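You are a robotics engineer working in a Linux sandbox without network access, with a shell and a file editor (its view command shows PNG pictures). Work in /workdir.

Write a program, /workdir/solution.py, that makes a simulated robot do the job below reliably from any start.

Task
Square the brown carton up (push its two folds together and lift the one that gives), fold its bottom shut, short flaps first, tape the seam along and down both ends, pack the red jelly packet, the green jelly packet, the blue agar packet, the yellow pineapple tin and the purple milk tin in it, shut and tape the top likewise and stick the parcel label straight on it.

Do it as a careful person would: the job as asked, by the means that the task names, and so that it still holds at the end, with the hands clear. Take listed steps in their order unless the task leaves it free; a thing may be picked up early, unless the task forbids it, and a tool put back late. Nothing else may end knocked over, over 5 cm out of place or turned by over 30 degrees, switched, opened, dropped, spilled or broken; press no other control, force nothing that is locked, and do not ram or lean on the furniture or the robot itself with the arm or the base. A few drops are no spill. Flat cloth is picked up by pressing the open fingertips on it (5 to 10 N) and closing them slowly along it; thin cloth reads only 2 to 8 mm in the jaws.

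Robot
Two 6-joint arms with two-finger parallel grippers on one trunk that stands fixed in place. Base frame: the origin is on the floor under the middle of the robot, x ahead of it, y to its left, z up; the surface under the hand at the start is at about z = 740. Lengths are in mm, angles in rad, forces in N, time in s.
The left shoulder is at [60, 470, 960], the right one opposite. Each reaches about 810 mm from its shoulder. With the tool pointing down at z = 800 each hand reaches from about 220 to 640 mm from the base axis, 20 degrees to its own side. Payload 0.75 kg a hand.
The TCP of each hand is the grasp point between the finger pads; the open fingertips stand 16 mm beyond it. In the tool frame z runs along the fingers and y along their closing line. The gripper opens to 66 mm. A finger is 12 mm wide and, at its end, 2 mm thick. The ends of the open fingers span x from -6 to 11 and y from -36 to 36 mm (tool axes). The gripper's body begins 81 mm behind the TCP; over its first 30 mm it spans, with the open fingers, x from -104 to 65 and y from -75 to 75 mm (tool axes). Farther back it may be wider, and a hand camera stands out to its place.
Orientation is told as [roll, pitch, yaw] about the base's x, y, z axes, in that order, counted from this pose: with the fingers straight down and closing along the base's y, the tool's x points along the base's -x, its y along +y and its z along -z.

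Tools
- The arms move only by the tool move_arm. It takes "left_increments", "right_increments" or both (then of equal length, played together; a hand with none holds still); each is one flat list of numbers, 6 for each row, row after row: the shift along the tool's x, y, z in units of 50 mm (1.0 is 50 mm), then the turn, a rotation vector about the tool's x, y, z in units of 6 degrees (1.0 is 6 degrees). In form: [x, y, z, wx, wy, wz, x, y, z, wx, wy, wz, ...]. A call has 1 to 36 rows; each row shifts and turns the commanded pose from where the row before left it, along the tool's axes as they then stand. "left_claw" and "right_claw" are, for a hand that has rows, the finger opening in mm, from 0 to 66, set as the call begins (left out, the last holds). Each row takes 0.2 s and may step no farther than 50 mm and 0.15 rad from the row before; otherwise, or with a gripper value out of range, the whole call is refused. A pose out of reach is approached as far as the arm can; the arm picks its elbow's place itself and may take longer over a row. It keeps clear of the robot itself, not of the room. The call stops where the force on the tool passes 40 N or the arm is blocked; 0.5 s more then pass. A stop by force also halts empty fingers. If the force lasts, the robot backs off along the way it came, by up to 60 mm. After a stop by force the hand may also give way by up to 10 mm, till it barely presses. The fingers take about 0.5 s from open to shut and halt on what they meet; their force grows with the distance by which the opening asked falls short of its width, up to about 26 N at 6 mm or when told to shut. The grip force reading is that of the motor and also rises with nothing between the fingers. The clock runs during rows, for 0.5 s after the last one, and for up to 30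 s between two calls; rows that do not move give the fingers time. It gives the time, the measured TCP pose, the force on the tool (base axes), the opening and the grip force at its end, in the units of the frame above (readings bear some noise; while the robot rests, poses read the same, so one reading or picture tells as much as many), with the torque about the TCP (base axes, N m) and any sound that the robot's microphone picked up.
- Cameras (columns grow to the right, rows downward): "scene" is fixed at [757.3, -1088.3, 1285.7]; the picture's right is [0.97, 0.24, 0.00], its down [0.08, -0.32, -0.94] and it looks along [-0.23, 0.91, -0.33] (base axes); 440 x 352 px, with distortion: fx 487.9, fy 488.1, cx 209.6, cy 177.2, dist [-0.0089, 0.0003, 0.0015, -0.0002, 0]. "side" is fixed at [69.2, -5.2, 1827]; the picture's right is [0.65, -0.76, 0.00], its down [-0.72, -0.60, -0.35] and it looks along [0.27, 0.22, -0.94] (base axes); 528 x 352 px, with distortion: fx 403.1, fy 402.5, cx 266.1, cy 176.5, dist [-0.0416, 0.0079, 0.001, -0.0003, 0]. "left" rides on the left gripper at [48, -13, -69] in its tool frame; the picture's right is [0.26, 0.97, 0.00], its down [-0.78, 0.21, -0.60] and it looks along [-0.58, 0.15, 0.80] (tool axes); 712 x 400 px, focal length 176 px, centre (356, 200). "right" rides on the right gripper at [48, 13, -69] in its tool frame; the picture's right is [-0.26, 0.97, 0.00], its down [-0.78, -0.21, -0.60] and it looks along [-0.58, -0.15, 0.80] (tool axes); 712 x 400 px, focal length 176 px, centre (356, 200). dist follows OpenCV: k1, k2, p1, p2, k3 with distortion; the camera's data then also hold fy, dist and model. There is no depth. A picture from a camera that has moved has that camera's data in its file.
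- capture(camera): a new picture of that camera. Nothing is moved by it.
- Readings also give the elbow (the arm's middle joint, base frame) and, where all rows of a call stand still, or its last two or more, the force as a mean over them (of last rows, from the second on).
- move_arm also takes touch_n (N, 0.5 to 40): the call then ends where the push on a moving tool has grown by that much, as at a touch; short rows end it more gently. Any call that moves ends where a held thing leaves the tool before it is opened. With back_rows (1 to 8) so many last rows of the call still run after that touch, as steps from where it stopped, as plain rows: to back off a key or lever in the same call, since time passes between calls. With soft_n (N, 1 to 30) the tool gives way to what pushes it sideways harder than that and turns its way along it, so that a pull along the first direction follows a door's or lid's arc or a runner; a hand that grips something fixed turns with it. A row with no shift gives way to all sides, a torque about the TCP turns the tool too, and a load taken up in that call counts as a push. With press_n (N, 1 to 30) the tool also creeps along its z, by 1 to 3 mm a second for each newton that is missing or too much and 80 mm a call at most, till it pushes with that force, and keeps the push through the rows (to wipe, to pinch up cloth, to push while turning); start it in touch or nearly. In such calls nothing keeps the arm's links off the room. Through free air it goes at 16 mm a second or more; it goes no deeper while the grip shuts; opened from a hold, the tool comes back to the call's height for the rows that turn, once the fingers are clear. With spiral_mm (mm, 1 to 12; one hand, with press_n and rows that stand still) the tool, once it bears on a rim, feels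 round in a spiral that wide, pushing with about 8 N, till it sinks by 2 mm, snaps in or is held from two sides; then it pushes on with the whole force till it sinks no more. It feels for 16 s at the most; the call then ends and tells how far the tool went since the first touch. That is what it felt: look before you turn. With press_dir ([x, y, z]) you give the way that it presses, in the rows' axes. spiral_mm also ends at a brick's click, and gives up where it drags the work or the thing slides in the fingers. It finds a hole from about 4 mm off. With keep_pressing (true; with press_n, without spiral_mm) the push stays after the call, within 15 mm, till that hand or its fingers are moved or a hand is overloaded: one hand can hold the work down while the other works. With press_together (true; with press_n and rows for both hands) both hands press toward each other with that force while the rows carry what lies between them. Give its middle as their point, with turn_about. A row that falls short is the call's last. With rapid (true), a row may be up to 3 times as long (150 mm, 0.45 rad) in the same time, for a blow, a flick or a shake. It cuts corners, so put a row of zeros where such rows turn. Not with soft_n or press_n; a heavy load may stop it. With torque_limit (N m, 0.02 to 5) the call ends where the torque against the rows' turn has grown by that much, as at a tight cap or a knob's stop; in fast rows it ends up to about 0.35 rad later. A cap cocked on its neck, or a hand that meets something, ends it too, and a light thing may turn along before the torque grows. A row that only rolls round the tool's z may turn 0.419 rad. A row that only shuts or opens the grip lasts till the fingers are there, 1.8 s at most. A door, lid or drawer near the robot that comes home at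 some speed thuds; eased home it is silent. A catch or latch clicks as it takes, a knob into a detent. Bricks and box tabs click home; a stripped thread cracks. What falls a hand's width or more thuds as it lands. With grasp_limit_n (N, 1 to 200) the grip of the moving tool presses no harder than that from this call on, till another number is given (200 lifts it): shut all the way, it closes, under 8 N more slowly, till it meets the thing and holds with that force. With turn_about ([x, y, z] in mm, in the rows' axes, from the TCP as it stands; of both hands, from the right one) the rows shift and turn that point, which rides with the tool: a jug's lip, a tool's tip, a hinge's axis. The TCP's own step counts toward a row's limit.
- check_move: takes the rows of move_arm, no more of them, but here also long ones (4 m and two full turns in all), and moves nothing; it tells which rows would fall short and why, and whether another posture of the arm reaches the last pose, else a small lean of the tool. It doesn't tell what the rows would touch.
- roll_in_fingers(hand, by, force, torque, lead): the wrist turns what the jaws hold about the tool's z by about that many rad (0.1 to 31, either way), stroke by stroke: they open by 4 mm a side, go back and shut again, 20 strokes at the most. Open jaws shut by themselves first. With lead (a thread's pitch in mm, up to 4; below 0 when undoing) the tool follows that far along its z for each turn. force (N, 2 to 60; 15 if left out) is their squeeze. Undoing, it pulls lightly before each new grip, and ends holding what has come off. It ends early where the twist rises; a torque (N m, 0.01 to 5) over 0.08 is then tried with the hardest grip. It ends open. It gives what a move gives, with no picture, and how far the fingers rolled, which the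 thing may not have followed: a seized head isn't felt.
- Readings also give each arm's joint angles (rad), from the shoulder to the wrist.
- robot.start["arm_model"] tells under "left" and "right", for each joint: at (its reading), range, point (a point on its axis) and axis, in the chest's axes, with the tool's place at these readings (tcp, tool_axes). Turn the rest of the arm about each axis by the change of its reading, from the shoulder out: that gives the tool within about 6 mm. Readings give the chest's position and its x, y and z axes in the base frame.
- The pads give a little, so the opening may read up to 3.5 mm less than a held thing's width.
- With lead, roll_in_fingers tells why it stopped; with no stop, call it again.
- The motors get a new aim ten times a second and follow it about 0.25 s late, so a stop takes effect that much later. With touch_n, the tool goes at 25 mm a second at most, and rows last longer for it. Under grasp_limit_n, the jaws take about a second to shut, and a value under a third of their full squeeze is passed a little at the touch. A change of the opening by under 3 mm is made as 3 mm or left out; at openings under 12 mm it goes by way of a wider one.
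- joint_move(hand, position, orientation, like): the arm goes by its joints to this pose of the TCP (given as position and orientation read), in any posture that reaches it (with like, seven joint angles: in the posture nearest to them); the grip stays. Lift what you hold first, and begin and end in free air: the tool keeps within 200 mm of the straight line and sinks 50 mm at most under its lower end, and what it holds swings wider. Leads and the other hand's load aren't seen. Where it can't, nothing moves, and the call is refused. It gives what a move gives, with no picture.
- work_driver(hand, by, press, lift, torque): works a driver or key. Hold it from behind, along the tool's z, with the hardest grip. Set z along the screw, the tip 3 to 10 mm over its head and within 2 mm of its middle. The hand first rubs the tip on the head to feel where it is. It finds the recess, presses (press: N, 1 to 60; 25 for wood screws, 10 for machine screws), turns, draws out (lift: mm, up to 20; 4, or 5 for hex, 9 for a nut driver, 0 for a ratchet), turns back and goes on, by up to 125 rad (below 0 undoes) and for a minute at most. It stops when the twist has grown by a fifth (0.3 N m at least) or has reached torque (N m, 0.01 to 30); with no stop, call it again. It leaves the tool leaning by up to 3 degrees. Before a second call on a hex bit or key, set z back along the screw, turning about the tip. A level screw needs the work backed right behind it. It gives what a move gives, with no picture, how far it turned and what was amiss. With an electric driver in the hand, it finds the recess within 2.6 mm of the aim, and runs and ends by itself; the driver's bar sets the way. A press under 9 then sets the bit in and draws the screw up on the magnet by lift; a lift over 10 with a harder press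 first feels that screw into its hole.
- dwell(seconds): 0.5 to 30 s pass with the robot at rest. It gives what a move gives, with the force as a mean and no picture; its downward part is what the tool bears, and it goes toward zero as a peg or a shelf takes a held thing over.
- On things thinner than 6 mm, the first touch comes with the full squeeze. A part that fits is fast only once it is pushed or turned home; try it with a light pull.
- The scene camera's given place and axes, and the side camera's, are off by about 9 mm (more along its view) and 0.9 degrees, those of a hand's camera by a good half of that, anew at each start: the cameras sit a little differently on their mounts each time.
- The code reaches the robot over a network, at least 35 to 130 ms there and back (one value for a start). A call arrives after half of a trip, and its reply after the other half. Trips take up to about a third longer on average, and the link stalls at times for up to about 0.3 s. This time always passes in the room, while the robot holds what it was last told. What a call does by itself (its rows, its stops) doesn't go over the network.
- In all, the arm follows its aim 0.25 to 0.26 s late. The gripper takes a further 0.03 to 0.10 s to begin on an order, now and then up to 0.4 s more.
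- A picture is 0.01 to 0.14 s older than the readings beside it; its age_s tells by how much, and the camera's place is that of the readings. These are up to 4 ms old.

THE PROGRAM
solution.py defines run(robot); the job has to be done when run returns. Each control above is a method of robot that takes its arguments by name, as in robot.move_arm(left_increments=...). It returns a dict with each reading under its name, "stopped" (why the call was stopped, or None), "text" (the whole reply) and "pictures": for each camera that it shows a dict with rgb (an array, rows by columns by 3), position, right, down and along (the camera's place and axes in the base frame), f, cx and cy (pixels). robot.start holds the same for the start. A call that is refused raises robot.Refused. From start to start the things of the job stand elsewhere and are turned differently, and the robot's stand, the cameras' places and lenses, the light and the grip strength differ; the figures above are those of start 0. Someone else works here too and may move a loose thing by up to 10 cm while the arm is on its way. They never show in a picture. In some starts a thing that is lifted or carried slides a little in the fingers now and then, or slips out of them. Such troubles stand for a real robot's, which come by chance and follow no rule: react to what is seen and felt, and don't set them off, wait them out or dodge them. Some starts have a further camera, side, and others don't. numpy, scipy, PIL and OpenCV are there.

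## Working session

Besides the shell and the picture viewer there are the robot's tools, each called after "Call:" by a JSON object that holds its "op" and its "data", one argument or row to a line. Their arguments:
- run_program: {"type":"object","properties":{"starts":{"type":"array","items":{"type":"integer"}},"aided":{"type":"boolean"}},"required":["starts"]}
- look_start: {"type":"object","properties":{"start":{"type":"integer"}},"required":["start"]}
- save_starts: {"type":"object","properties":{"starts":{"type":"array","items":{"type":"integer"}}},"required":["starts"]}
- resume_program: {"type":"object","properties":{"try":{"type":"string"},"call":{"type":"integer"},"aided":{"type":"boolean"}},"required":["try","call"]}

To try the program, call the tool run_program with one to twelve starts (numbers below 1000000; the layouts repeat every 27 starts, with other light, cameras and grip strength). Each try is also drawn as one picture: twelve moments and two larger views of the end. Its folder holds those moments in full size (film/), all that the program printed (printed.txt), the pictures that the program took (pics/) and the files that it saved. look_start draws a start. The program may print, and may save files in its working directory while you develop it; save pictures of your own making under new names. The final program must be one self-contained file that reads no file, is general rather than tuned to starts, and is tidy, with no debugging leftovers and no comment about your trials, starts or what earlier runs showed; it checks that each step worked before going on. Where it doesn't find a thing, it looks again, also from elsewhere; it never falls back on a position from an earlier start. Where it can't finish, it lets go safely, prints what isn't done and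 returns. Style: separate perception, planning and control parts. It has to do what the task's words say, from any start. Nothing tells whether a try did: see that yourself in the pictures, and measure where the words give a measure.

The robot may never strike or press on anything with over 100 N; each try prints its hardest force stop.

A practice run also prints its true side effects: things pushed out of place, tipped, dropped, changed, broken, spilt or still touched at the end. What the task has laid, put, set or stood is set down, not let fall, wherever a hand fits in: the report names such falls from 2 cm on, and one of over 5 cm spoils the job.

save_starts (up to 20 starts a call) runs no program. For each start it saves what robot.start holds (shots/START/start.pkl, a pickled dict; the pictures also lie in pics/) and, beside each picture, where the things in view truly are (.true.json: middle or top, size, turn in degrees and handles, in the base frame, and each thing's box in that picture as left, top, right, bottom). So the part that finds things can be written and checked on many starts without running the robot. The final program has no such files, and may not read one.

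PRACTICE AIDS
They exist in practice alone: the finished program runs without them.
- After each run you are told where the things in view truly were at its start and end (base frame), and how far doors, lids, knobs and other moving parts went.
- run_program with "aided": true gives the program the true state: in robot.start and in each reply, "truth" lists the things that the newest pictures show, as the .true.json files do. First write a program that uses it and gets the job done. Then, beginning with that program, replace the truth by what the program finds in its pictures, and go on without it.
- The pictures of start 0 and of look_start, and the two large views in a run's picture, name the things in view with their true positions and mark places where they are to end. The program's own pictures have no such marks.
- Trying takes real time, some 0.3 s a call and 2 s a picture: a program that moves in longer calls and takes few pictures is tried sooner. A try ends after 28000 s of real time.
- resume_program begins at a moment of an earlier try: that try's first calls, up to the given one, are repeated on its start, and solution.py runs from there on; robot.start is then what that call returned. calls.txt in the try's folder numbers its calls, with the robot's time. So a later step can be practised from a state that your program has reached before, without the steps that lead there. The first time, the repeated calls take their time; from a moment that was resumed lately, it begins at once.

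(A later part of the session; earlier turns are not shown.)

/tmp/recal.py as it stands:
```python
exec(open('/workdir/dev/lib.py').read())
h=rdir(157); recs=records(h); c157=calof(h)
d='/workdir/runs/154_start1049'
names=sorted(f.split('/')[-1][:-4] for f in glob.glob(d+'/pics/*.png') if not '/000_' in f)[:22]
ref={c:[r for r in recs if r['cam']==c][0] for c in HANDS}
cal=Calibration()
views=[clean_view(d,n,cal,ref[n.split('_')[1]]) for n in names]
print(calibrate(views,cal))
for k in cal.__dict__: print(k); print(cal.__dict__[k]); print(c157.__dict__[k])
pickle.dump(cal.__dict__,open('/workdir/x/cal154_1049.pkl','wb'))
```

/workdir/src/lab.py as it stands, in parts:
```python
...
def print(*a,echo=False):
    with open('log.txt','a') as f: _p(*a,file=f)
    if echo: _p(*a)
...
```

View /workdir/view/a.png

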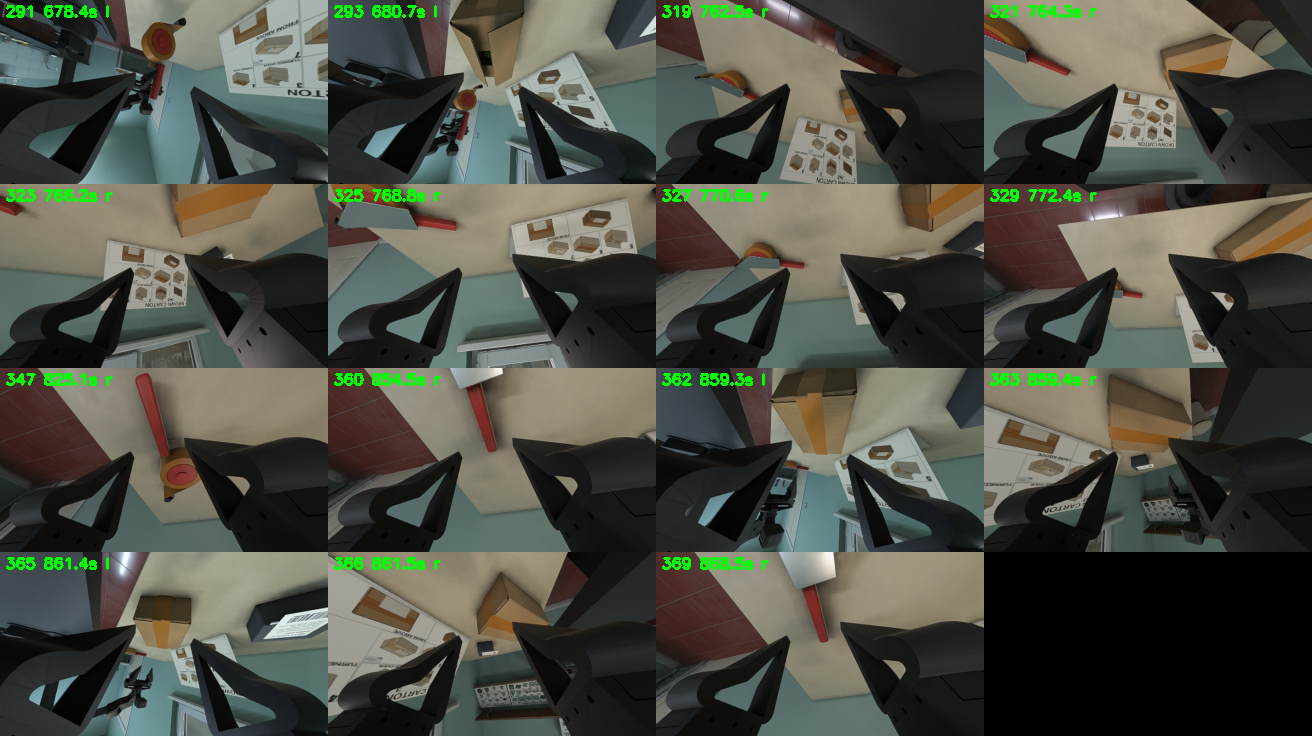

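View /workdir/view/m.png

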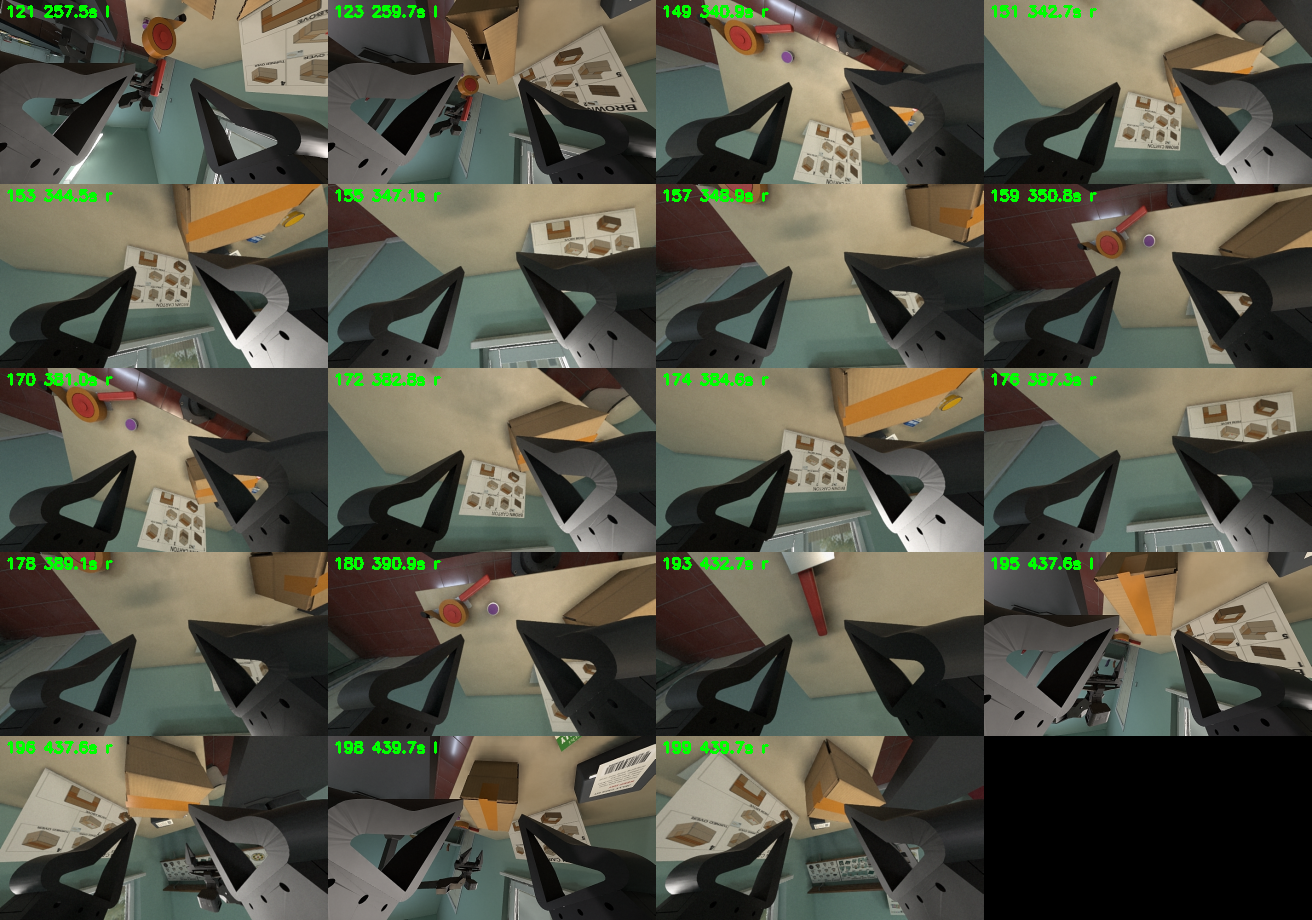

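```bash
cd /workdir && sed -n 1,420p prog/2_plan.py
```

```text
# ======================================================================================
# Planning
# ======================================================================================

# ---- From tool poses to rows of joint angles -------------------------------------------

@dataclass(frozen=True)
class Way:
    """A tool pose to go to, with the push to be exerted there (base axes)."""
    p: np.ndarray
    R: np.ndarray
    push: np.ndarray = field(default_factory=ZERO.copy)
    wrist_up: bool = False
    by_joints: bool = False


@dataclass(frozen=True)
class Row:
    q: np.ndarray
    push: np.ndarray

    def toward(self, other, share):
        return Row(self.q + (other.q - self.q) * share, self.push + (other.push - self.push) * share)


def solve(hand, p, R, wrist_up):
    q = inverse(hand, p, R, wrist_up)
    if q is None:
        raise Unreachable(f'the {hand} hand cannot reach {np.round(p).tolist()}')
    return q


def leg(hand, start, way):
    """The row for each share of the leg from start to way: straight, or by the joints."""
    end = Row(solve(hand, way.p, way.R, way.wrist_up), way.push)
    if way.by_joints or way.wrist_up != (start.q[4] < 0):
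        return lambda share: start.toward(end, share)
    first = forward(hand, start.q)
    spin = rotvec(first.R.T @ way.R)

    def row(share):
        p, R = first.p + (way.p - first.p) * share, first.R @ turn(spin * share)
        return replace(start.toward(end, share), q=solve(hand, p, R, way.wrist_up))
    return row


def pieces(hand, a, b, step, spin):
    """Into how many rows the stretch between two rows has to be cut."""
    pa, pb = forward(hand, a.q), forward(hand, b.q)
    return max(np.linalg.norm(pb.p - pa.p) / step, np.abs(b.q - a.q).max() / 0.2,
               np.linalg.norm(rotvec(pa.R.T @ pb.R)) / (spin * DEG), 1e-3)


def plan_rows(starts, ways, step, spin):
    """Cut the hands' ways into rows; the n-th ways of both hands are reached together."""
    ways = {hand: w if isinstance(w, list) else [w] for hand, w in ways.items()}
    rows = [starts]
    for n in range(max(map(len, ways.values()))):
        legs = {hand: leg(hand, rows[-1][hand], w[min(n, len(w) - 1)]) for hand, w in ways.items()}
        count = int(np.ceil(max(pieces(hand, rows[-1][hand], legs[hand](1), step, spin)
                                for hand in ways)))
        for k in range(1, count + 1):
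            last, new = rows[-1], {hand: legs[hand](k / count) for hand in ways}
            if any(np.abs(new[hand].q - last[hand].q).max() > 2.5 for hand in ways):
                raise Unreachable('a wrist would have to turn past its stop')
            cuts = int(np.ceil(max(pieces(hand, last[hand], new[hand], step, spin)
                                   for hand in ways) / 1.15))
            rows += [{hand: last[hand].toward(new[hand], c / cuts) for hand in ways}
                     for c in range(1, cuts + 1)]
    return rows[1:]


# ---- Ways that many steps share --------------------------------------------------------

def reaching(point, R, contact=(0, 0, TIP), push=ZERO, **options):
    """The way that brings a point of the tool (the fingertips, unless told) to a point."""
    return Way(point - R @ vec(*contact), R, push, **options)


def raised(way, by):
    return replace(way, p=way.p + Z * by, push=ZERO)


def drawn_back(way, by):
    return replace(way, p=way.p - way.R[:, 2] * by, push=ZERO)


def both(steps):
    """A list of {hand: way} as {hand: list of ways}."""
    return {hand: [step[hand] for step in steps] for hand in steps[0]}


def firsts(ways):
    return {hand: series[0] for hand, series in ways.items()}


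def within_reach(hand, way):
    q = inverse(hand, way.p, way.R, way.wrist_up)
    return q is not None and q[2] > 0.75


def passable(hand, ways):
    """Whether the arm can follow these ways, from the first one on."""
    try:
        plan_rows({hand: Row(solve(hand, ways[0].p, ways[0].R, False), ZERO)}, {hand: ways[1:]}, 10, 6)
    except Unreachable:
        return False
    return all(within_reach(hand, way) for way in ways)


def highest(hand, way, height):
    """The way raised to a height over the table, or as near to that as the arm reaches."""
    for rise in np.arange(TABLE + height - way.p[2], 0, -10):
        if within_reach(hand, raised(way, rise)):
            return raised(way, rise)
    return raised(way, 0)


def getting_clear(hand, way, height):
    """Back along the fingers, as far as the arm reaches, and then up."""
    back = next((w for w in (drawn_back(way, by) for by in (50, 25)) if within_reach(hand, w)), raised(way, 0))
    return [back, highest(hand, back, height)]


def over_the_top(hand, start, end, height):
    """Up, across by the joints and down again."""
    return [highest(hand, start, height), replace(highest(hand, end, height), by_joints=True), end]


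def at_joints(hand, q):
    """A way by the joints; q is given for the right arm and mirrored for the left."""
    posture = forward(hand, for_hand(hand, q))
    return Way(posture.p, posture.R, by_joints=True)


SURVEY = [vec(*q) for q in (
    (0.30, 0.05, 1.75, 0.00, 1.10, 0.10), (0.55, 0.11, 1.87, 0.18, 0.55, -0.43),
    (0.72, -0.09, 2.05, 0.79, 0.33, 0.36), (0.93, 0.12, 1.62, -0.14, 1.31, 1.07),
    (0.01, 0.64, 1.18, 1.06, 1.71, 1.90), (-0.14, 0.52, 1.46, 0.87, 1.63, -0.25),
    (-0.18, 0.58, 1.51, 0.98, 1.69, -1.77), (0.11, 0.52, 1.38, 0.47, 1.76, -2.81),
    (-0.01, -0.09, 2.47, 1.90, 0.55, -2.54), (0.76, 0.35, 1.36, -0.10, 1.14, -2.52),
    (0.35, 0.20, 1.55, 0.00, 1.20, -0.20))]

REST = vec(0.25, -0.15, 1.75, 0.0, 1.25, 0.0)
LOOKOUTS = [REST + vec(swing, lean, -0.9 * lean, 0, 0.42 - 1.45 * lean, 0)
            for swing, leans in ((0.4, (0, 0.2, 0.4)), (-0.1, (0.4, 0.2, 0))) for lean in leans]
GLANCES = ((0, 0, 0), (70, 0, 50), (-70, 0, 50), (0, 80, 50), (0, -80, 50), (0, 0, 110))


def glance(point, R, ahead, number):
    """Looking at a point that lies ahead (tool axes); later glances come from other places."""
    return reaching(point, R, vec(*ahead) + GLANCES[number % len(GLANCES)])


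# ---- Keeping clear of things -----------------------------------------------------------

@dataclass(frozen=True)
class Obstacle:
    """A block on the table that the hand has to keep out of."""
    spot: Spot
    length: float
    width: float
    height: float

    def distance(self, points):
        local = (points - self.spot.at(height=self.height / 2)) @ about(Z, self.spot.yaw)
        beyond = np.abs(local) - vec(self.length, self.width, self.height) / 2
        return (np.linalg.norm(np.maximum(beyond, 0), axis=1) + np.minimum(beyond.max(1), 0)).min()


PLATFORM = Obstacle(Spot(100, 0, 0), 200, 1200, 115)


def hand_points(gap):
    """Points on the outside of the fingers, the gripper's body and the camera (tool axes)."""
    fingers = [(x * np.interp(back, (-TIP, 81), (6, 22)),
                y * (gap / 2 + np.interp(back, (-TIP, 0, 20, 40, 81), (2, 8, 20, 28, 42))), -back)
               for back in np.arange(-TIP, 81, 6) for x in (-1, 1) for y in (-1, 1)]
    body = [(x, y, z) for x in (-30, 0, 30) for y in (-75, -40, 0, 40, 75) for z in (-81, -115, -150)]
    ends = [(x, y, z - back) for x, z in ((-104, -85), (65, -62)) for y in (-30, 0, 30) for back in (0, 35, 70)]
    return np.array(fingers + body + ends)


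def swept(ways, gap):
    """Where these points come to lie on the ways (base frame)."""
    return np.vstack([hand_points(gap) @ way.R.T + way.p for way in ways])


# ---- The tape gun on the table ---------------------------------------------------------

GUN_WEIGHT, GUN_MIDDLE = 4.0, vec(56, 10, 37)
PAD, PAD_HEIGHT = vec(0, 0, 9), 24.0
END_GRIP, TAPE_GRIP, GUN_OPENING = 90.0, 60.0, 52
GUN_TILT = USUAL_HOLD.tilt


def gun_park(goods):
    """A place for the gun beyond whatever stands on the right."""
    return Spot(485, min(-430, min(spot.y for spot in goods) - 135), 0)


def gun_return(home):
    """The gun's own place, or a finger's width off it where the box has come to stand close by."""
    return replace(home, y=home.y - np.clip(home.y + 215, 0, 15))


def gun_held(spot, flipped, grip, rise=0.0, pitch=0.0, nearer=0.0, pad=PAD_HEIGHT):
    """The fingers on the handle, so far from the gun's middle, which is raised about its roller.

    pitch leans the fingers toward the roller; nearer draws the gun along toward the robot.
    """
    s, lever = -1 if flipped else 1, GUN_END + grip
    u = s * (GUN_END - lever * cos(rise) + pad * sin(rise)) - nearer
    return reaching(spot.at(u, 0, lever * sin(rise) + pad * cos(rise)), aim(spot.yaw, s * pitch), PAD)


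def to_handle(spot, flipped, grip, pitch=0.0):
    """Down well clear of the gun's side plate, then along the handle."""
    clear = gun_held(spot, flipped, max(grip, 74), pitch=pitch)
    return [raised(clear, 45), clear, gun_held(spot, flipped, grip, pitch=pitch)]


def for_the_wrist(spot):
    """The spot, turned by as little as it takes to keep the right wrist off its stops."""
    outward = heading(spot.at() - SHOULDER['right'])
    return replace(spot, yaw=outward + np.clip(wrap(spot.yaw - outward), -160, 160))


def gun_raising(spot, flipped, pitch):
    """The gun swings in the fingers till it nearly stands on its roller; a far one is drawn nearer."""
    roller_is_far = flipped != (cos(spot.yaw) > 0)
    nearer = cos(spot.yaw) * (max(0, spot.x - 400) if roller_is_far else max(-30, spot.x - 515))
    return [gun_held(spot, flipped, END_GRIP, 65 * k, pitch + (15 - pitch) * k, nearer * k)
            for k in (0.2, 0.4, 0.6, 0.8, 1)]


def gun_lifting(way):
    """Off the table, and round till the hand faces ahead."""
    return [raised(way, 55), Way(way.p + 55 * Z, aim(0, 15), by_joints=True)]


def gun_picking(spot, flipped):
    """The ways to the handle, up and away, with the fingers as upright as reach and the robot's body allow."""
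    def stages(pitch):
        raising = gun_raising(spot, flipped, pitch)
        return to_handle(spot, flipped, END_GRIP, pitch), raising, gun_lifting(raising[-1])

    def merit(option):
        ways = sum(option, [])
        return passable('right', ways), min(PLATFORM.length, swept(ways, GUN_OPENING)[:, 0].min())
    return max((stages(pitch) for pitch in (0, -12, 12, -24, 24)), key=merit)


def gun_laying(spot, flipped, slid=0.0):
    """The reverse of raising: the roller touches down first and is drawn to its place."""
    nearer = 25 if flipped else max(-25, spot.x - 415)
    return [gun_held(spot, flipped, END_GRIP + slid, rise, 35 * rise / 65, nearer * share, 2 * GUN_AXIS - PAD_HEIGHT)
            for rise, share in ((65, 1), (55, 0.95), (42, 0.9), (28, 0.85), (14, 0.7), (5, 0), (-0.4, 0))]


def gun_taking(spot, slid=0.0):
    """The flipped gun swings to its working angle, and from there on turns with the hand."""
    return [gun_held(spot, True, TAPE_GRIP + slid, rise, min(0, 90 - GUN_TILT - rise), -rise / 4)
            for rise in (0, 12, 25, 37, 45, 65)]


def gun_tipping(R, p, room):
    """Onto the handle of a gun that stands on its roll, over toward a place with room, and off it again."""
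    handle, foot = p - 70 * R[:, 0], p + R @ vec(*HUB, 0) - ROLL_RADIUS * Z
    sides = sorted((R[:, 2], -R[:, 2]), key=lambda side: side @ (foot - room.at()))
    for tilt, side, quarter in product((0, 25, -25), sides, (90, -90)):
        pivot, hand = foot + 25 * side, aim(heading(side) + quarter, tilt)
        leans = (about(np.cross(Z, side), angle) for angle in (0, 13, 26, 39, 52))
        ways = [reaching(pivot + lean @ (handle - pivot), lean @ hand, PAD) for lean in leans]
        ways = [drawn_back(ways[0], 70), *ways, drawn_back(ways[-1], 50)]
        if passable('right', ways):
            return ways
    raise Unreachable('the tape gun stands out of reach')


def gun_upright(spot):
    """Hanging over its place, well in from the table's edge."""
    return reaching(spot.at(-15, 0, 270), aim(spot.yaw, GUN_TILT), PAD)


# ---- Squaring the carton and standing it up --------------------------------------------

CORNER, FLANK, FINGER_WIDTH = vec(-6, 0, TIP), vec(-6, 0, TIP - 12), 12.0
POKES = ((17, 46), (24, 40), (12, 50))
STOOD_UP, WORK = Spot(393, 0, -90), Spot(405, 0, -48)


def free_stretch(goods):
    """The y of the nearest goods on the right and on the left of the carton."""
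    ys = [spot.y for spot in goods]
    return max([-500] + [y for y in ys if y < -100]), min([400] + [y for y in ys if y > 0])


def squaring_place(goods):
    """Where both arms reach the flat carton's folds and both hands clear the goods."""
    right, left = free_stretch(goods)
    return Spot(430, np.clip((right + 410 + left - 266) / 2, -70, 120), -90)


def tube_place(goods, label):
    return Spot(465, np.clip(min(free_stretch(goods)[1] - 280, label.y - 350), -95, 0), -90)


def pressing_flat(spot, height, push=ZERO):
    """The fingertips on top of the flat carton."""
    return {hand: reaching(spot.at(u, -35, height), aim(spot.yaw + 90 - s * 90, 24), push=push)
            for (hand, s), u in zip(SIDES, (-50, 190))}


def dragging(start, end):
    steps = []
    for share in (0.02, 0.25, 0.5, 0.75, 1):
        now, ahead = (pressing_flat(start.toward(end, k), 10) for k in (share, share + 0.01))
        steps.append({hand: replace(way, push=1.5 * unit(ahead[hand].p - way.p) - 4 * Z) for hand, way in now.items()})
    return both(steps)


def squeezing(a, b, tilts, squeeze, apart=0.0, down=(0, 0), contacts=(CORNER, CORNER)):
    """The left fingertips at a and the right ones at b, pushing toward each other."""
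    line = unit(b - a)
    return {hand: reaching(point - s * apart * unit(line * (1, 1, 0)), aim(heading(s * line), tilt), contact,
                           s * squeeze * line - weight * Z)
            for (hand, s), point, tilt, weight, contact in zip(SIDES, (a, b), tilts, down, contacts)}


def flat_folds(spot, poke, squeeze, lifted=0.0, apart=0.0, down=0.0):
    """The flat carton between the hands; it gives most easily when poked between its layers.

    poke holds the tilts that bring the fingers' corners to that height as they stand on the table.
    """
    left, right = (FINGER_WIDTH * sin(tilt) for tilt in poke)
    a = spot.at(-LENGTH / 2, 0, left + 5 * lifted)
    b = spot.at(LENGTH / 2 + WIDTH - 10 * lifted ** 2, 0, right + 85 * lifted)
    return squeezing(a, b, (poke[0] + 12 * lifted, poke[1] - 14 * lifted), squeeze, apart, (down, down))


def open_folds(spot, shear, tipped, squeeze, apart=0.0, down=0.0):
    """The opened carton between the hands, tipped up about its lower right crease."""
    crease, rise = spot.at(LENGTH / 2, 0, BOARD + min(3, tipped)), shear - tipped
    tilts = max(17 + min(18, tipped), rise - 40), 8 + 0.4 * tipped
    skin = BOARD * sin(rise) * spot.U
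    a = crease + LENGTH * (Z * sin(tipped) - spot.U * cos(tipped)) - skin
    b = crease + WIDTH * (Z * sin(rise) + spot.U * cos(rise)) + skin
    a[2] = max(a[2], TABLE + FINGER_WIDTH * sin(tilts[0]))
    b += spot.U * (TIP - FLANK[2]) * max(0, sin(tilts[1] + rise - 90))
    return squeezing(a, b, tilts, squeeze, apart, (down, 0), (CORNER, FLANK))


def pushing_open(spot, shear):
    """The right fold is pushed up along its arc, as far as the left hand leaves room."""
    return both([open_folds(spot, angle, 0, 3, down=1) for angle in np.linspace(shear, max(shear, 66), 4)])


def overbending(start, end, shear):
    """Card springs back, so it is bent as far past square as it goes."""
    states = ((max(78, shear + 8), 10, 5), (max(94, shear + 16), 28, 5), (115, 42, 5), (135, 50, 6), (135, 50, 13))
    return both([open_folds(start.toward(end, min(1, n / 3)), *state) for n, state in enumerate(states)])


def letting_out(spot):
    states = ((125, 40, 4), (108, 25, 3), (95, 14, 2), (85, 6, 1), (80, 6, 0, 20))
    return both([open_folds(spot, *state) for state in states])


def pinch(spot, middle, tumble=90.0, tilt=24.0, beyond=0.0):
    """Both hands on the short flaps, or so far beyond; at tumble 0 these point at the robot, at 90 up."""
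    up = about(spot.U, -tumble) @ -spot.V
    return {hand: Way(spot.at(-s * (LENGTH + BOARD) / 2, 0, middle) + (SHORT_HINGE + 60 + beyond) * up,
                      aim(spot.yaw + 90, tilt)) for hand, s in SIDES}


def to_lying_flaps(tube):
    """From the robot's side onto the short flaps of the lying carton."""
    high, near, there = (pinch(spot, HALF_WIDTH, 0, tilt) for spot, tilt in
                         ((tube.shifted(v=-50), 30), (tube, 55), (tube, 65)))
    return [{hand: raised(drawn_back(high[hand], 15), 140) for hand in HANDS},
            {hand: drawn_back(near[hand], 45) for hand in HANDS},
            {hand: drawn_back(there[hand], 25) for hand in HANDS}, there]


def tumbling(start, end):
    return both([pinch(start.toward(end, a / 90), STANDING * sin(a) + HALF_WIDTH * cos(a) + 14 - a / 15, a, 65 - a)
                 for a in range(0, 91, 10)])


def carrying(start, end, middle):
    return both([pinch(start.toward(end, share), middle + 10) for share in (0, 0.25, 0.5, 0.75, 1)])


def in_corners(spot, height, inset, spread=0.0):
    """Closed fingers inside two opposite corners of the open box, pushing outward."""
    return {hand: reaching(spot.at(-s * (LENGTH / 2 - inset - 3), s * (WIDTH / 2 - inset), height),
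                           aim(spot.yaw + 48 - s * 45, 14, -s * 45), push=s * spread * unit(spot.V - spot.U))
            for hand, s in SIDES}


def sliding(start, end):
    return both([in_corners(start, 62, 32)] + [in_corners(start.toward(end, k / 4), 62, 13, 4) for k in range(5)]
                + [in_corners(end, 62, 30), in_corners(end, 130, 32)])


def box_glance(spot, top, number=0, afar=False):
    """Both cameras on the box, each from its own side; from afar they leave room to work at it."""
    azimuth, tilt, distance = (84, 42, 330) if afar else (72, 32, 200)
    return {hand: glance(spot.at(height=top - 40), aim(-s * azimuth, tilt), (-20, 0, distance), number)
            for hand, s in SIDES}


# ---- Flaps -----------------------------------------------------------------------------

@dataclass(frozen=True)
class Box:
    """The opened carton: the left hand has the short flap at -u and the long flap at +v."""
    spot: Spot
```

```bash
cd /workdir && cat dev/harness.py; cat dev/recal.py; cat dev/build.sh
```

```text
# ---------------------------------------------------------------- development harness
import os, pickle, glob, time, builtins
np.set_printoptions(precision=1, suppress=True, linewidth=220)
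def log(*a):
    if os.getcwd().startswith('/workdir/runs'):
        with open('log.txt', 'a') as f: builtins.print(*a, file=f)
    else: builtins.print(*a)
class Spy:
    def __init__(s, robot, n=0):
        s.r = robot; s.start = robot.start; s.n = n; s.Refused = robot.Refused; s.last = robot.start
        s.truth = {t['name']: t for t in robot.start.get('truth', [])}; s.seen = dict(s.truth); s.tag = ''; s.pic = 0
    def __getattr__(s, name):
        def call(**k):
            r = getattr(s.r, name)(**k); s.n += 1
            if name == 'capture':
                s.seen = {t['name']: t for t in r.get('truth', [])}; s.truth.update(s.seen)
                c = k['camera']; p = r['pictures'][c]
                with open('views.pkl', 'ab') as f:
                    pickle.dump(dict(n=s.n, cam=c, tag=s.tag, seen=s.seen, reply={a: b for a, b in s.last.items() if a not in ('pictures', 'truth', 'text', 'arm_model')}, pic={a: b for a, b in p.items() if a != 'rgb'}), f)
            else: s.last = r
            return r
        return call
_move = Arms.move
def _logged(s, ways, *a, **k):
    err = None
    try: _move(s, ways, *a, **k)
    except Stopped as e: err = e
    r = s.reply; out = []
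    for h in ways:
        P = s.pose(h); w = ways[h][-1] if isinstance(ways[h], list) else ways[h]
        out.append(f"{h[0]} {np.round(P.p).astype(int)} e{np.round(P.p - w.p).astype(int)} F{np.round(r[h + '_force']).astype(int)} g{r[h + '_finger_gap']:.0f}/{r[h + '_finger_force']:.0f}")
    log(f"#{s.robot.n} {s.robot.tag}", ' | '.join(out).replace('[ ', '[').replace('  ', ' ').replace('  ', ' '), r.get('heard') or '', 'STOP ' + str(err)[:110] if err else '')
    if err: raise err
Arms.move = _logged
def fmt(x):
    if isinstance(x, Spot): return '(%.0f,%.0f,%.0f)' % astuple(x)
    if isinstance(x, Fit): return f'{np.round(x.values).astype(int)} m{x.match:.2f} n{x.count} s{x.spread[:3].max():.1f}'
    return str(x)
_bf = best_fit
def best_fit(views, build, guesses, spread, kind, *a, **k):
    f = _bf(views, build, guesses, spread, kind, *a, **k); log('   fit', kind, fmt(f)); return f
WATCH = None
def carton_truth(T):
    t = T.get('brown carton') or dict(centre='', yaw=0, tilt='')
    g = lambda n: '%.0f' % T[n]['now'] if n in T else '?'
    return f"{t['centre']} y{t['yaw']:.0f} t{t['tilt']} sh {g('brown carton right wall')} " + ' '.join(e[0] + ':' + ','.join(g(f'brown carton {w} {e} flap') for w in ('front', 'right', 'back', 'left')) for e in ('bottom', 'top'))
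def peek(R, cam='scene'):
    R.capture(camera=cam); T = R.seen
    log('      T', carton_truth(T) if 'gun' not in R.tag else '', *[f"{n}{t['centre']} y{t['yaw']} t{t['tilt']}" for n, t in T.items() if WATCH and any(w in n for w in WATCH) and 'centre' in t and 'yaw' in t])
PEEK = set()
_mv = Arms.move
def _peeking(s, *a, **k):
    try: _mv(s, *a, **k)
    finally:
        if s.robot.tag in PEEK: peek(s.robot)
Arms.move = _peeking
_lg = Job.let_go
def _let_go(s):
    import sys; log('   LETGO', repr(sys.exc_info()[1])[:100]); _lg(s)
Job.let_go = _let_go
def _watch(name):
    f = globals()[name]
    def g(*a, **k):
        r = f(*a, **k)
        if not r if name != 'shows_tape' else r: log('   CHECK', name, r)
        return r
    globals()[name] = g
for _n in 'shows_in_box seam_is_taped ends_are_taped shows_tape fit_to_tape'.split(): _watch(_n)
def has_slid(before, after):
    v = cv2.matchTemplate(after.rgb[72:193, 252:458], before.rgb[90:175, 270:440], cv2.TM_CCOEFF_NORMED).max(); log('   SLID', round(v, 2)); return v < 0.6
def fingerprint(r): return np.r_[r['time'], r['left_position'], r['right_position']]
def develop(robot, stages, resume=None):
    R = Spy(robot); job = Job(R)
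    if robot.start['time'] > 0:
        best = None
        for f in sorted(glob.glob('/workdir/runs/*/after_*.pkl'))[-400:]:
            st = pickle.load(open(f, 'rb'))
            if 'print' in st: d = np.abs(st['print'] - fingerprint(robot.start)).sum()
            else:
                try: d = 0.3 + abs(float(open(os.path.dirname(f) + '/calls.txt').readlines()[st['n'] - 1].split()[1]) - robot.start['time'])
                except Exception: continue
            if best is None or d < best[0]: best = (d, f, st)
        d, f, state = best; done = f.split('after_')[1][:-4]; log('RESUMED', f[14:], round(d, 2))
        if d > 2: print('NO MATCH', d); return
        if done in stages: stages = stages[stages.index(done) + 1:]
        R.n = state['n']; job.calibration.__dict__.update(state['cal'])
        for k, v in state['job'].items(): setattr(job, k, thaw(v))
        for h in HANDS:
            a = job.arms.arm[h]; a.command, q, push, a.drag, load = state['arm'][h]; a.goal = Row(q, push); a.load = Load(*load)
    for name in stages:
        R.tag = name
        try: getattr(job, name.rstrip('12'))()
        except Trouble as e:
            log('TROUBLE', name, repr(e)); print('TROUBLE', name, repr(e)); peek(R); return job
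        log('DONE', name, R.n, carton_truth(R.truth)); print(name, R.n, end='; ')
        pickle.dump(dict(n=R.n, print=fingerprint(R.last), cal=job.calibration.__dict__, job={k: freeze(v) for k, v in job.__dict__.items() if k not in ('arms', 'calibration', 'views', 'set_down')},
                         arm={h: (a.command, a.goal.q, a.goal.push, a.drag, astuple(a.load)) for h, a in job.arms.arm.items()}), open(f'after_{name}.pkl', 'wb'))
    return job
def freeze(v):
    if isinstance(v, Box): return ('Box', (freeze(v.spot), v.middle))
    if isinstance(v, (Spot, Good, Hold)): return (type(v).__name__, astuple(v))
    if isinstance(v, dict): return ('dict', [(freeze(a), freeze(b)) for a, b in v.items()])
    return ('raw', v)
def thaw(v):
    if v[0] == 'Box': return Box(thaw(v[1][0]), v[1][1])
    return v[1] if v[0] == 'raw' else {thaw(a): thaw(b) for a, b in v[1]} if v[0] == 'dict' else globals()[v[0]](*v[1])
# recal.py RUNDIR : calibration of a clean run from its saved survey pictures -> x/cal.pkl
import sys
exec(open('/workdir/dev/lib.py').read())
recs=records(rdir(157))
d=sys.argv[1]
names=sorted(f.split('/')[-1][:-4] for f in glob.glob(d+'/pics/*.png') if not '/000_' in f)[:22]
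ref={c:[r for r in recs if r['cam']==c][0] for c in HANDS}
cal=Calibration()
views=[clean_view(d,n,cal,ref[n.split('_')[1]]) for n in names]
print(calibrate(views,cal))
pickle.dump(cal.__dict__,open('/workdir/x/cal.pkl','wb'))
#!/bin/bash
cd /workdir; cat prog/[0-9]_*.py "$@" > solution.py; python3 -m py_compile solution.py && wc -l solution.py
```

```bash
cd /workdir && cat > solution.py <<'E'
def run(robot):
    print(robot.start['text'][:900])
    r = robot.capture(camera='scene')
    for t in r.get('truth', []):
        if 'gun' in t['name']: print(t)
E
```

```text
(no output)
```

Call:
{"op": "resume_program", "data": {
  "try": "180_start1085",
  "call": 142,
  "aided": true
}}

```text
start 1085: the program ran to its end; ended at 331 s after 1 calls; force stops 0; side effects: none; picture: runs/181_start1085/film.png
truly, at the start (base frame, mm): red jelly packet middle [342.0, 278.0, 755.0], turned -88.0 degrees; brown carton inside top [447.0, 3.0, 818.0], turned -91.0 degrees; green jelly packet middle [411.0, 265.0, 755.0], turned -89.0 degrees; blue agar packet middle [434.0, 377.0, 752.0], turned -83.0 degrees; yellow pineapple tin middle [330.0, 401.0, 758.0], turned -116.0 degrees; purple milk tin middle [351.0, -435.0, 757.0], turned -80.0 degrees; parcel label middle [560.0, 298.0, 815.0], turned -104.0 degrees; brown carton back bottom flap middle [400.0, -146.0, 751.0], turned to 0.0 degrees (shut 90.0, open 0.0); brown carton front bottom flap middle [402.0, 3.0, 742.0], turned to 0.0 degrees (shut 90.0, open 0.0); brown carton left bottom flap middle [407.0, 33.0, 748.0], turned to 0.0 degrees (shut 90.0, open 0.0); brown carton right bottom flap middle [404.0, -177.0, 744.0], turned to -0.0 degrees (shut 90.0, open 0.0); brown carton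 back wall middle [484.0, -148.0, 751.0], turned to 178.0 degrees (shut 90.0, open 0.0); brown carton left wall middle [487.0, 32.0, 748.0], turned to 2.0 degrees (shut 90.0, open 0.0); brown carton right wall middle [484.0, -178.0, 744.0], turned to 2.0 degrees (shut 90.0, open 0.0); brown carton back top flap middle [568.0, -149.0, 751.0], turned to 0.0 degrees (shut 90.0, open 0.0); brown carton front top flap middle [570.0, 1.0, 742.0], turned to 0.0 degrees (shut 90.0, open 0.0)
truly, at the end (base frame, mm): brown carton middle [343.0, -44.0, 861.0], turned -48.0 degrees; red jelly packet middle [342.0, 278.0, 755.0], turned -88.0 degrees; brown carton inside top [400.0, 8.0, 901.0], turned -48.0 degrees; green jelly packet middle [411.0, 265.0, 755.0], turned -89.0 degrees; blue agar packet middle [434.0, 377.0, 752.0], turned -83.0 degrees; yellow pineapple tin middle [330.0, 401.0, 758.0], turned -116.0 degrees; purple milk tin middle [346.0, -427.0, 757.0], turned -85.0 degrees; parcel label middle [560.0, 298.0, 815.0], turned -104.0 degrees; brown carton left bottom flap middle [354.0, 56.0, 897.0], turned to 99.2 degrees (shut 90.0, open 0.0); brown carton back bottom flap middle [433.0, 29.0, 907.0], turned to 90.6 degrees (shut 90.0, open 0.0); brown carton front bottom flap middle [371.0, -18.0, 907.0], turned to 90.5 degrees (shut 90.0, open 0.0); brown carton left wall middle [330.0, 85.0, 861.0], turned to 87.4 degrees (shut 90.0, open 0.0); brown carton right bottom flap middle [450.0, -45.0, 896.0], turned to 100.4 degrees (shut 90.0, open 0.0); brown carton back wall middle [461.0, 55.0, 861.0], turned to 92.6 degrees (shut 90.0, open 0.0); brown carton right wall middle [474.0, -74.0, 861.0], turned to 87.4 degrees (shut 90.0, open 0.0); brown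 carton left top flap middle [330.0, 85.0, 782.0], turned to 0.0 degrees (shut 90.0, open 0.0)
truly, parts that move: brown carton back bottom flap turns from 90 (shut) to 0 (open) degrees: 0 at the start, -1.5 to 90.6 on the way, 90.6 at the end; brown carton front bottom flap turns from 90 (shut) to 0 (open) degrees: 0 at the start, -1.5 to 90.5 on the way, 90.5 at the end; brown carton left bottom flap turns from 90 (shut) to 0 (open) degrees: 0 at the start, -1.7 to 172 on the way, 99.2 at the end; brown carton right bottom flap turns from 90 (shut) to 0 (open) degrees: -0 at the start, -1.7 to 172 on the way, 100.4 at the end; brown carton back wall turns from 90 (shut) to 0 (open) degrees: 178 at the start, 45 to 178 on the way, 92.6 at the end; brown carton left wall turns from 90 (shut) to 0 (open) degrees: 2 at the start, 2 to 135 on the way, 87.4 at the end; brown carton right wall turns from 90 (shut) to 0 (open) degrees: 2 at the start, 2 to 135 on the way, 87.4 at the end; brown carton back top flap turns from 90 (shut) to 0 (open) degrees: 0 at the start, 0 to 2.9 on the way, 1 at the end
time: 331.1
left_position: [370.3, 35.8, 979.6]
left_orientation: [0.059, -0.768, -1.353]
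left_force: [-1.8, 2.0, -1.4]
left_wrist_torque: [-0.15, -0.06, 0.14]
left_finger_gap: 66.0
left_finger_force: 0.0
left_joint angles: [0.843, 0.232, 0.0, 1.731, 0.597, 0.532, -0.906]
left_elbow: [144.9, 374.9, 1238.0]
right_position: [463.3, -578.1, 1021.7]
right_orientation: [0.002, -0.944, -0.017]
right_force: [-0.2, 0.5, 0.7]
right_wrist_torque: [-0.09, 0.05, -0.03]
right_finger_gap: 0.0
right_finger_force: 22.5
right_joint angles: [-0.412, -0.222, 0.0, 2.231, 0.965, 0.391, -1.169]
right_elbow: [53.2, -467.2, 1266.1]
right joints allow a turn about the tool's z of: [4.189, -1.92]
chest position: [0.0, 0.0, 960.0]
chest axes: [[1.0, 0.0, 0.0], [0.0, 1.0, 0.0], [0.0, 0.0, 1.0]]
stopped in row 19 (right hand): the held thing left the tool; the commanded pose is now the measured one
```

Call:
{"op": "resume_program", "data": {
  "try": "180_start1085",
  "call": 141,
  "aided": true
}}

```text
start 1085: the program ran to its end; ended at 326 s after 1 calls; force stops 0; side effects: pc gun is still touched; picture: runs/182_start1085/film.png
truly, at the start (base frame, mm): red jelly packet middle [342.0, 278.0, 755.0], turned -88.0 degrees; brown carton inside top [447.0, 3.0, 818.0], turned -91.0 degrees; green jelly packet middle [411.0, 265.0, 755.0], turned -89.0 degrees; blue agar packet middle [434.0, 377.0, 752.0], turned -83.0 degrees; yellow pineapple tin middle [330.0, 401.0, 758.0], turned -116.0 degrees; purple milk tin middle [351.0, -435.0, 757.0], turned -80.0 degrees; parcel label middle [560.0, 298.0, 815.0], turned -104.0 degrees; brown carton back bottom flap middle [400.0, -146.0, 751.0], turned to 0.0 degrees (shut 90.0, open 0.0); brown carton front bottom flap middle [402.0, 3.0, 742.0], turned to 0.0 degrees (shut 90.0, open 0.0);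 brown carton left bottom flap middle [407.0, 33.0, 748.0], turned to 0.0 degrees (shut 90.0, open 0.0); brown carton right bottom flap middle [404.0, -177.0, 744.0], turned to -0.0 degrees (shut 90.0, open 0.0); brown carton back wall middle [484.0, -148.0, 751.0], turned to 178.0 degrees (shut 90.0, open 0.0); brown carton left wall middle [487.0, 32.0, 748.0], turned to 2.0 degrees (shut 90.0, open 0.0); brown carton right wall middle [484.0, -178.0, 744.0], turned to 2.0 degrees (shut 90.0, open 0.0); brown carton back top flap middle [568.0, -149.0, 751.0], turned to 0.0 degrees (shut 90.0, open 0.0); brown carton front top flap middle [570.0, 1.0, 742.0], turned to 0.0 degrees (shut 90.0, open 0.0)
truly, at the end (base frame, mm): brown carton middle [343.0, -44.0, 861.0], turned -48.0 degrees; red jelly packet middle [342.0, 278.0, 755.0], turned -88.0 degrees; brown carton inside top [400.0, 8.0, 901.0], turned -48.0 degrees; green jelly packet middle [411.0, 265.0, 755.0], turned -89.0 degrees; blue agar packet middle [434.0, 377.0, 752.0], turned -83.0 degrees; yellow pineapple tin middle [330.0, 401.0, 758.0], turned -116.0 degrees; purple milk tin middle [351.0, -435.0, 757.0], turned -80.0 degrees; parcel label middle [560.0, 298.0, 815.0], turned -104.0 degrees; brown carton left bottom flap middle [354.0, 56.0, 897.0], turned to 99.2 degrees (shut 90.0, open 0.0); brown carton front bottom flap middle [371.0, -18.0, 907.0], turned to 90.5 degrees (shut 90.0, open 0.0); brown carton back bottom flap middle [433.0, 29.0, 907.0], turned to 90.6 degrees (shut 90.0, open 0.0); red tape gun middle [464.0, -202.0, 1090.0], turned 133.0 degrees; brown carton left wall middle [330.0, 85.0, 861.0], turned to 87.4 degrees (shut 90.0, open 0.0); brown carton right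 bottom flap middle [450.0, -45.0, 896.0], turned to 100.4 degrees (shut 90.0, open 0.0); brown carton back wall middle [461.0, 55.0, 861.0], turned to 92.6 degrees (shut 90.0, open 0.0); brown carton right wall middle [474.0, -74.0, 861.0], turned to 87.4 degrees (shut 90.0, open 0.0)
truly, parts that move: brown carton back bottom flap turns from 90 (shut) to 0 (open) degrees: 0 at the start, -1.5 to 90.6 on the way, 90.6 at the end; brown carton front bottom flap turns from 90 (shut) to 0 (open) degrees: 0 at the start, -1.5 to 90.5 on the way, 90.5 at the end; brown carton left bottom flap turns from 90 (shut) to 0 (open) degrees: 0 at the start, -1.7 to 172 on the way, 99.2 at the end; brown carton right bottom flap turns from 90 (shut) to 0 (open) degrees: -0 at the start, -1.7 to 172 on the way, 100.4 at the end; brown carton back wall turns from 90 (shut) to 0 (open) degrees: 178 at the start, 45 to 178 on the way, 92.6 at the end; brown carton left wall turns from 90 (shut) to 0 (open) degrees: 2 at the start, 2 to 135 on the way, 87.4 at the end; brown carton right wall turns from 90 (shut) to 0 (open) degrees: 2 at the start, 2 to 135 on the way, 87.4 at the end; brown carton back top flap turns from 90 (shut) to 0 (open) degrees: 0 at the start, 0 to 2.9 on the way, 1.5 at the end
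time: 325.5
left_position: [369.9, 35.1, 976.7]
left_orientation: [0.056, -0.766, -1.353]
left_force: [0.8, -1.3, -4.9]
left_wrist_torque: [-0.14, -0.05, 0.13]
left_finger_gap: 66.0
left_finger_force: 0.0
left_joint angles: [0.843, 0.239, 0.0, 1.733, 0.606, 0.531, -0.913]
left_elbow: [145.9, 373.9, 1237.0]
right_position: [481.6, -237.0, 1155.5]
right_orientation: [0.538, -0.847, 0.339]
right_force: [9.5, 2.2, -1.9]
right_wrist_torque: [-0.03, -0.15, -0.09]
right_finger_gap: 22.2
right_finger_force: 30.0
right_joint angles: [0.274, -0.04, 0.0, 1.587, 0.759, 0.934, -0.567]
right_elbow: [106.2, -457.2, 1262.1]
left joints allow a turn about the tool's z of: [2.094, -3.84]
chest position: [0.1, 0.0, 960.0]
chest axes: [[1.0, 0.0, -0.0001], [0.0, 1.0, 0.0], [0.0001, 0.0, 1.0]]
{'name': 'red tape gun', 'centre': [464.0, -202.0, 1090.0], 'size': [307.0, 125.0, 58.0], 'yaw': 133.0, 'tilt': 90, 'foot_top_z': [925.0, 1255.0], 'handles': [[492.0, -233.0, 1175.0]]}
```

Call:
{"op": "resume_program", "data": {
  "try": "180_start1084",
  "call": 312,
  "aided": true
}}

```text
start 1084: the program ran to its end; ended at 752 s after 1 calls; force stops 0; side effects: none; picture: runs/183_start1084/film.png
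truly, at the start (base frame, mm): brown carton middle [482.0, -19.0, 742.0], turned -80.0 degrees; red jelly packet middle [306.0, 181.0, 755.0], turned -79.0 degrees; brown carton inside top [443.0, -26.0, 818.0], turned -80.0 degrees; green jelly packet middle [397.0, 225.0, 755.0], turned -103.0 degrees; blue agar packet middle [428.0, 332.0, 752.0], turned -68.0 degrees; yellow pineapple tin middle [312.0, 337.0, 758.0], turned -91.0 degrees; purple milk tin middle [370.0, -501.0, 757.0], turned -76.0 degrees; parcel label middle [577.0, 294.0, 815.0], turned -110.0 degrees; brown carton front bottom flap middle [399.0, -33.0, 742.0], turned to 0.0 degrees (shut 90.0, open 0.0); brown carton left bottom flap middle [398.0, -3.0, 748.0], turned to 0.0 degrees (shut 90.0, open 0.0); brown carton back bottom flap middle [424.0, -181.0, 751.0], turned to 0.0 degrees (shut 90.0, open 0.0); label feeder middle [602.0, 286.0, 777.0], turned -110.0 degrees; brown carton right bottom flap middle [433.0, -210.0, 744.0], turned to -0.0 degrees (shut 90.0, open 0.0); brown carton left wall middle [477.0, 11.0, 748.0], turned to 2.0 degrees (shut 90.0, open 0.0); brown carton back wall middle [507.0, -167.0, 751.0], turned to 178.0 degrees (shut 90.0, open 0.0); brown carton left top flap middle [556.0, 24.0, 748.0], turned to 0.0 degrees (shut 90.0, open 0.0)
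truly, at the end (base frame, mm): brown carton middle [453.0, 52.0, 787.0], turned -52.0 degrees; red jelly packet middle [460.0, -19.0, 762.0], turned -52.0 degrees; brown carton inside top [393.0, 4.0, 748.0], turned -52.0 degrees; green jelly packet middle [400.0, -67.0, 762.0], turned -53.0 degrees; blue agar packet middle [328.0, 32.0, 759.0], turned -51.0 degrees; yellow pineapple tin middle [382.0, 78.0, 765.0], turned -64.0 degrees; purple milk tin middle [407.0, 20.0, 761.0], turned -67.0 degrees; parcel label middle [577.0, 294.0, 815.0], turned -110.0 degrees; brown carton left top flap middle [353.0, 57.0, 829.0], turned to 90.0 degrees (shut 90.0, open 0.0); brown carton front top flap middle [423.0, 28.0, 833.0], turned to 90.3 degrees (shut 90.0, open 0.0); brown carton back top flap middle [366.0, -25.0, 833.0], turned to 90.3 degrees (shut 90.0, open 0.0); brown carton right top flap middle [436.0, -53.0, 829.0], turned to 90.0 degrees (shut 90.0, open 0.0); brown carton left wall middle [328.0, 85.0, 787.0], turned to 87.5 degrees (shut 90.0, open 0.0); brown carton back wall middle [336.0, -48.0, 787.0], turned to 92.5 degrees (shut 90.0, open 0.0); brown carton left bottom flap middle [353.0, 57.0, 745.0], turned to 89.8 degrees (shut 90.0, open 0.0); brown carton front bottom flap middle [423.0, 28.0, 742.0], turned to 90.1 degrees (shut 90.0, open 0.0)
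truly, parts that move: brown carton front bottom flap turns from 90 (shut) to 0 (open) degrees: 0 at the start, -1.5 to 90.5 on the way, 90.1 at the end; brown carton left bottom flap turns from 90 (shut) to 0 (open) degrees: 0 at the start, -0.6 to 172 on the way, 89.8 at the end; brown carton back bottom flap turns from 90 (shut) to 0 (open) degrees: 0 at the start, -1.5 to 90.6 on the way, 90.1 at the end; brown carton right bottom flap turns from 90 (shut) to 0 (open) degrees: -0 at the start, -1.9 to 172 on the way, 89.7 at the end; brown carton left wall turns from 90 (shut) to 0 (open) degrees: 2 at the start, 2 to 135 on the way, 87.5 at the end; brown carton back wall turns from 90 (shut) to 0 (open) degrees: 178 at the start, 45 to 178 on the way, 92.5 at the end; brown carton left top flap turns from 90 (shut) to 0 (open) degrees: 0 at the start, -75.2 to 117.5 on the way, 90 at the end; brown carton back top flap turns from 90 (shut) to 0 (open) degrees: 0 at the start, -81.4 to 90.3 on the way, 90.3 at the end
time: 751.9
left_position: [373.5, 38.2, 911.6]
left_orientation: [-0.035, -0.799, -1.374]
left_force: [-1.5, 0.3, -1.0]
left_wrist_torque: [-0.06, -0.08, 0.15]
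left_finger_gap: 66.1
left_finger_force: 0.0
left_joint angles: [0.782, 0.367, 0.0, 1.798, 1.03, 0.522, -1.41]
left_elbow: [176.0, 354.8, 1219.0]
right_position: [463.5, -594.2, 1033.4]
right_orientation: [0.104, -0.934, -0.052]
right_force: [-0.4, 1.4, 0.3]
right_wrist_torque: [-0.02, -0.03, -0.05]
right_finger_gap: 0.0
right_finger_force: 19.1
right_joint angles: [-0.513, -0.19, 0.0, 2.152, 0.993, 0.567, -1.215]
right_elbow: [61.2, -471.0, 1266.1]
right joints allow a turn about the tool's z of: [4.189, -1.745]
chest position: [-0.0, -0.2, 960.1]
chest axes: [[1.0, 0.0, 0.0], [0.0, 1.0, 0.0], [0.0, 0.0, 1.0]]
stopped in row 18 (right hand): the held thing left the tool; the commanded pose is now the measured one
```

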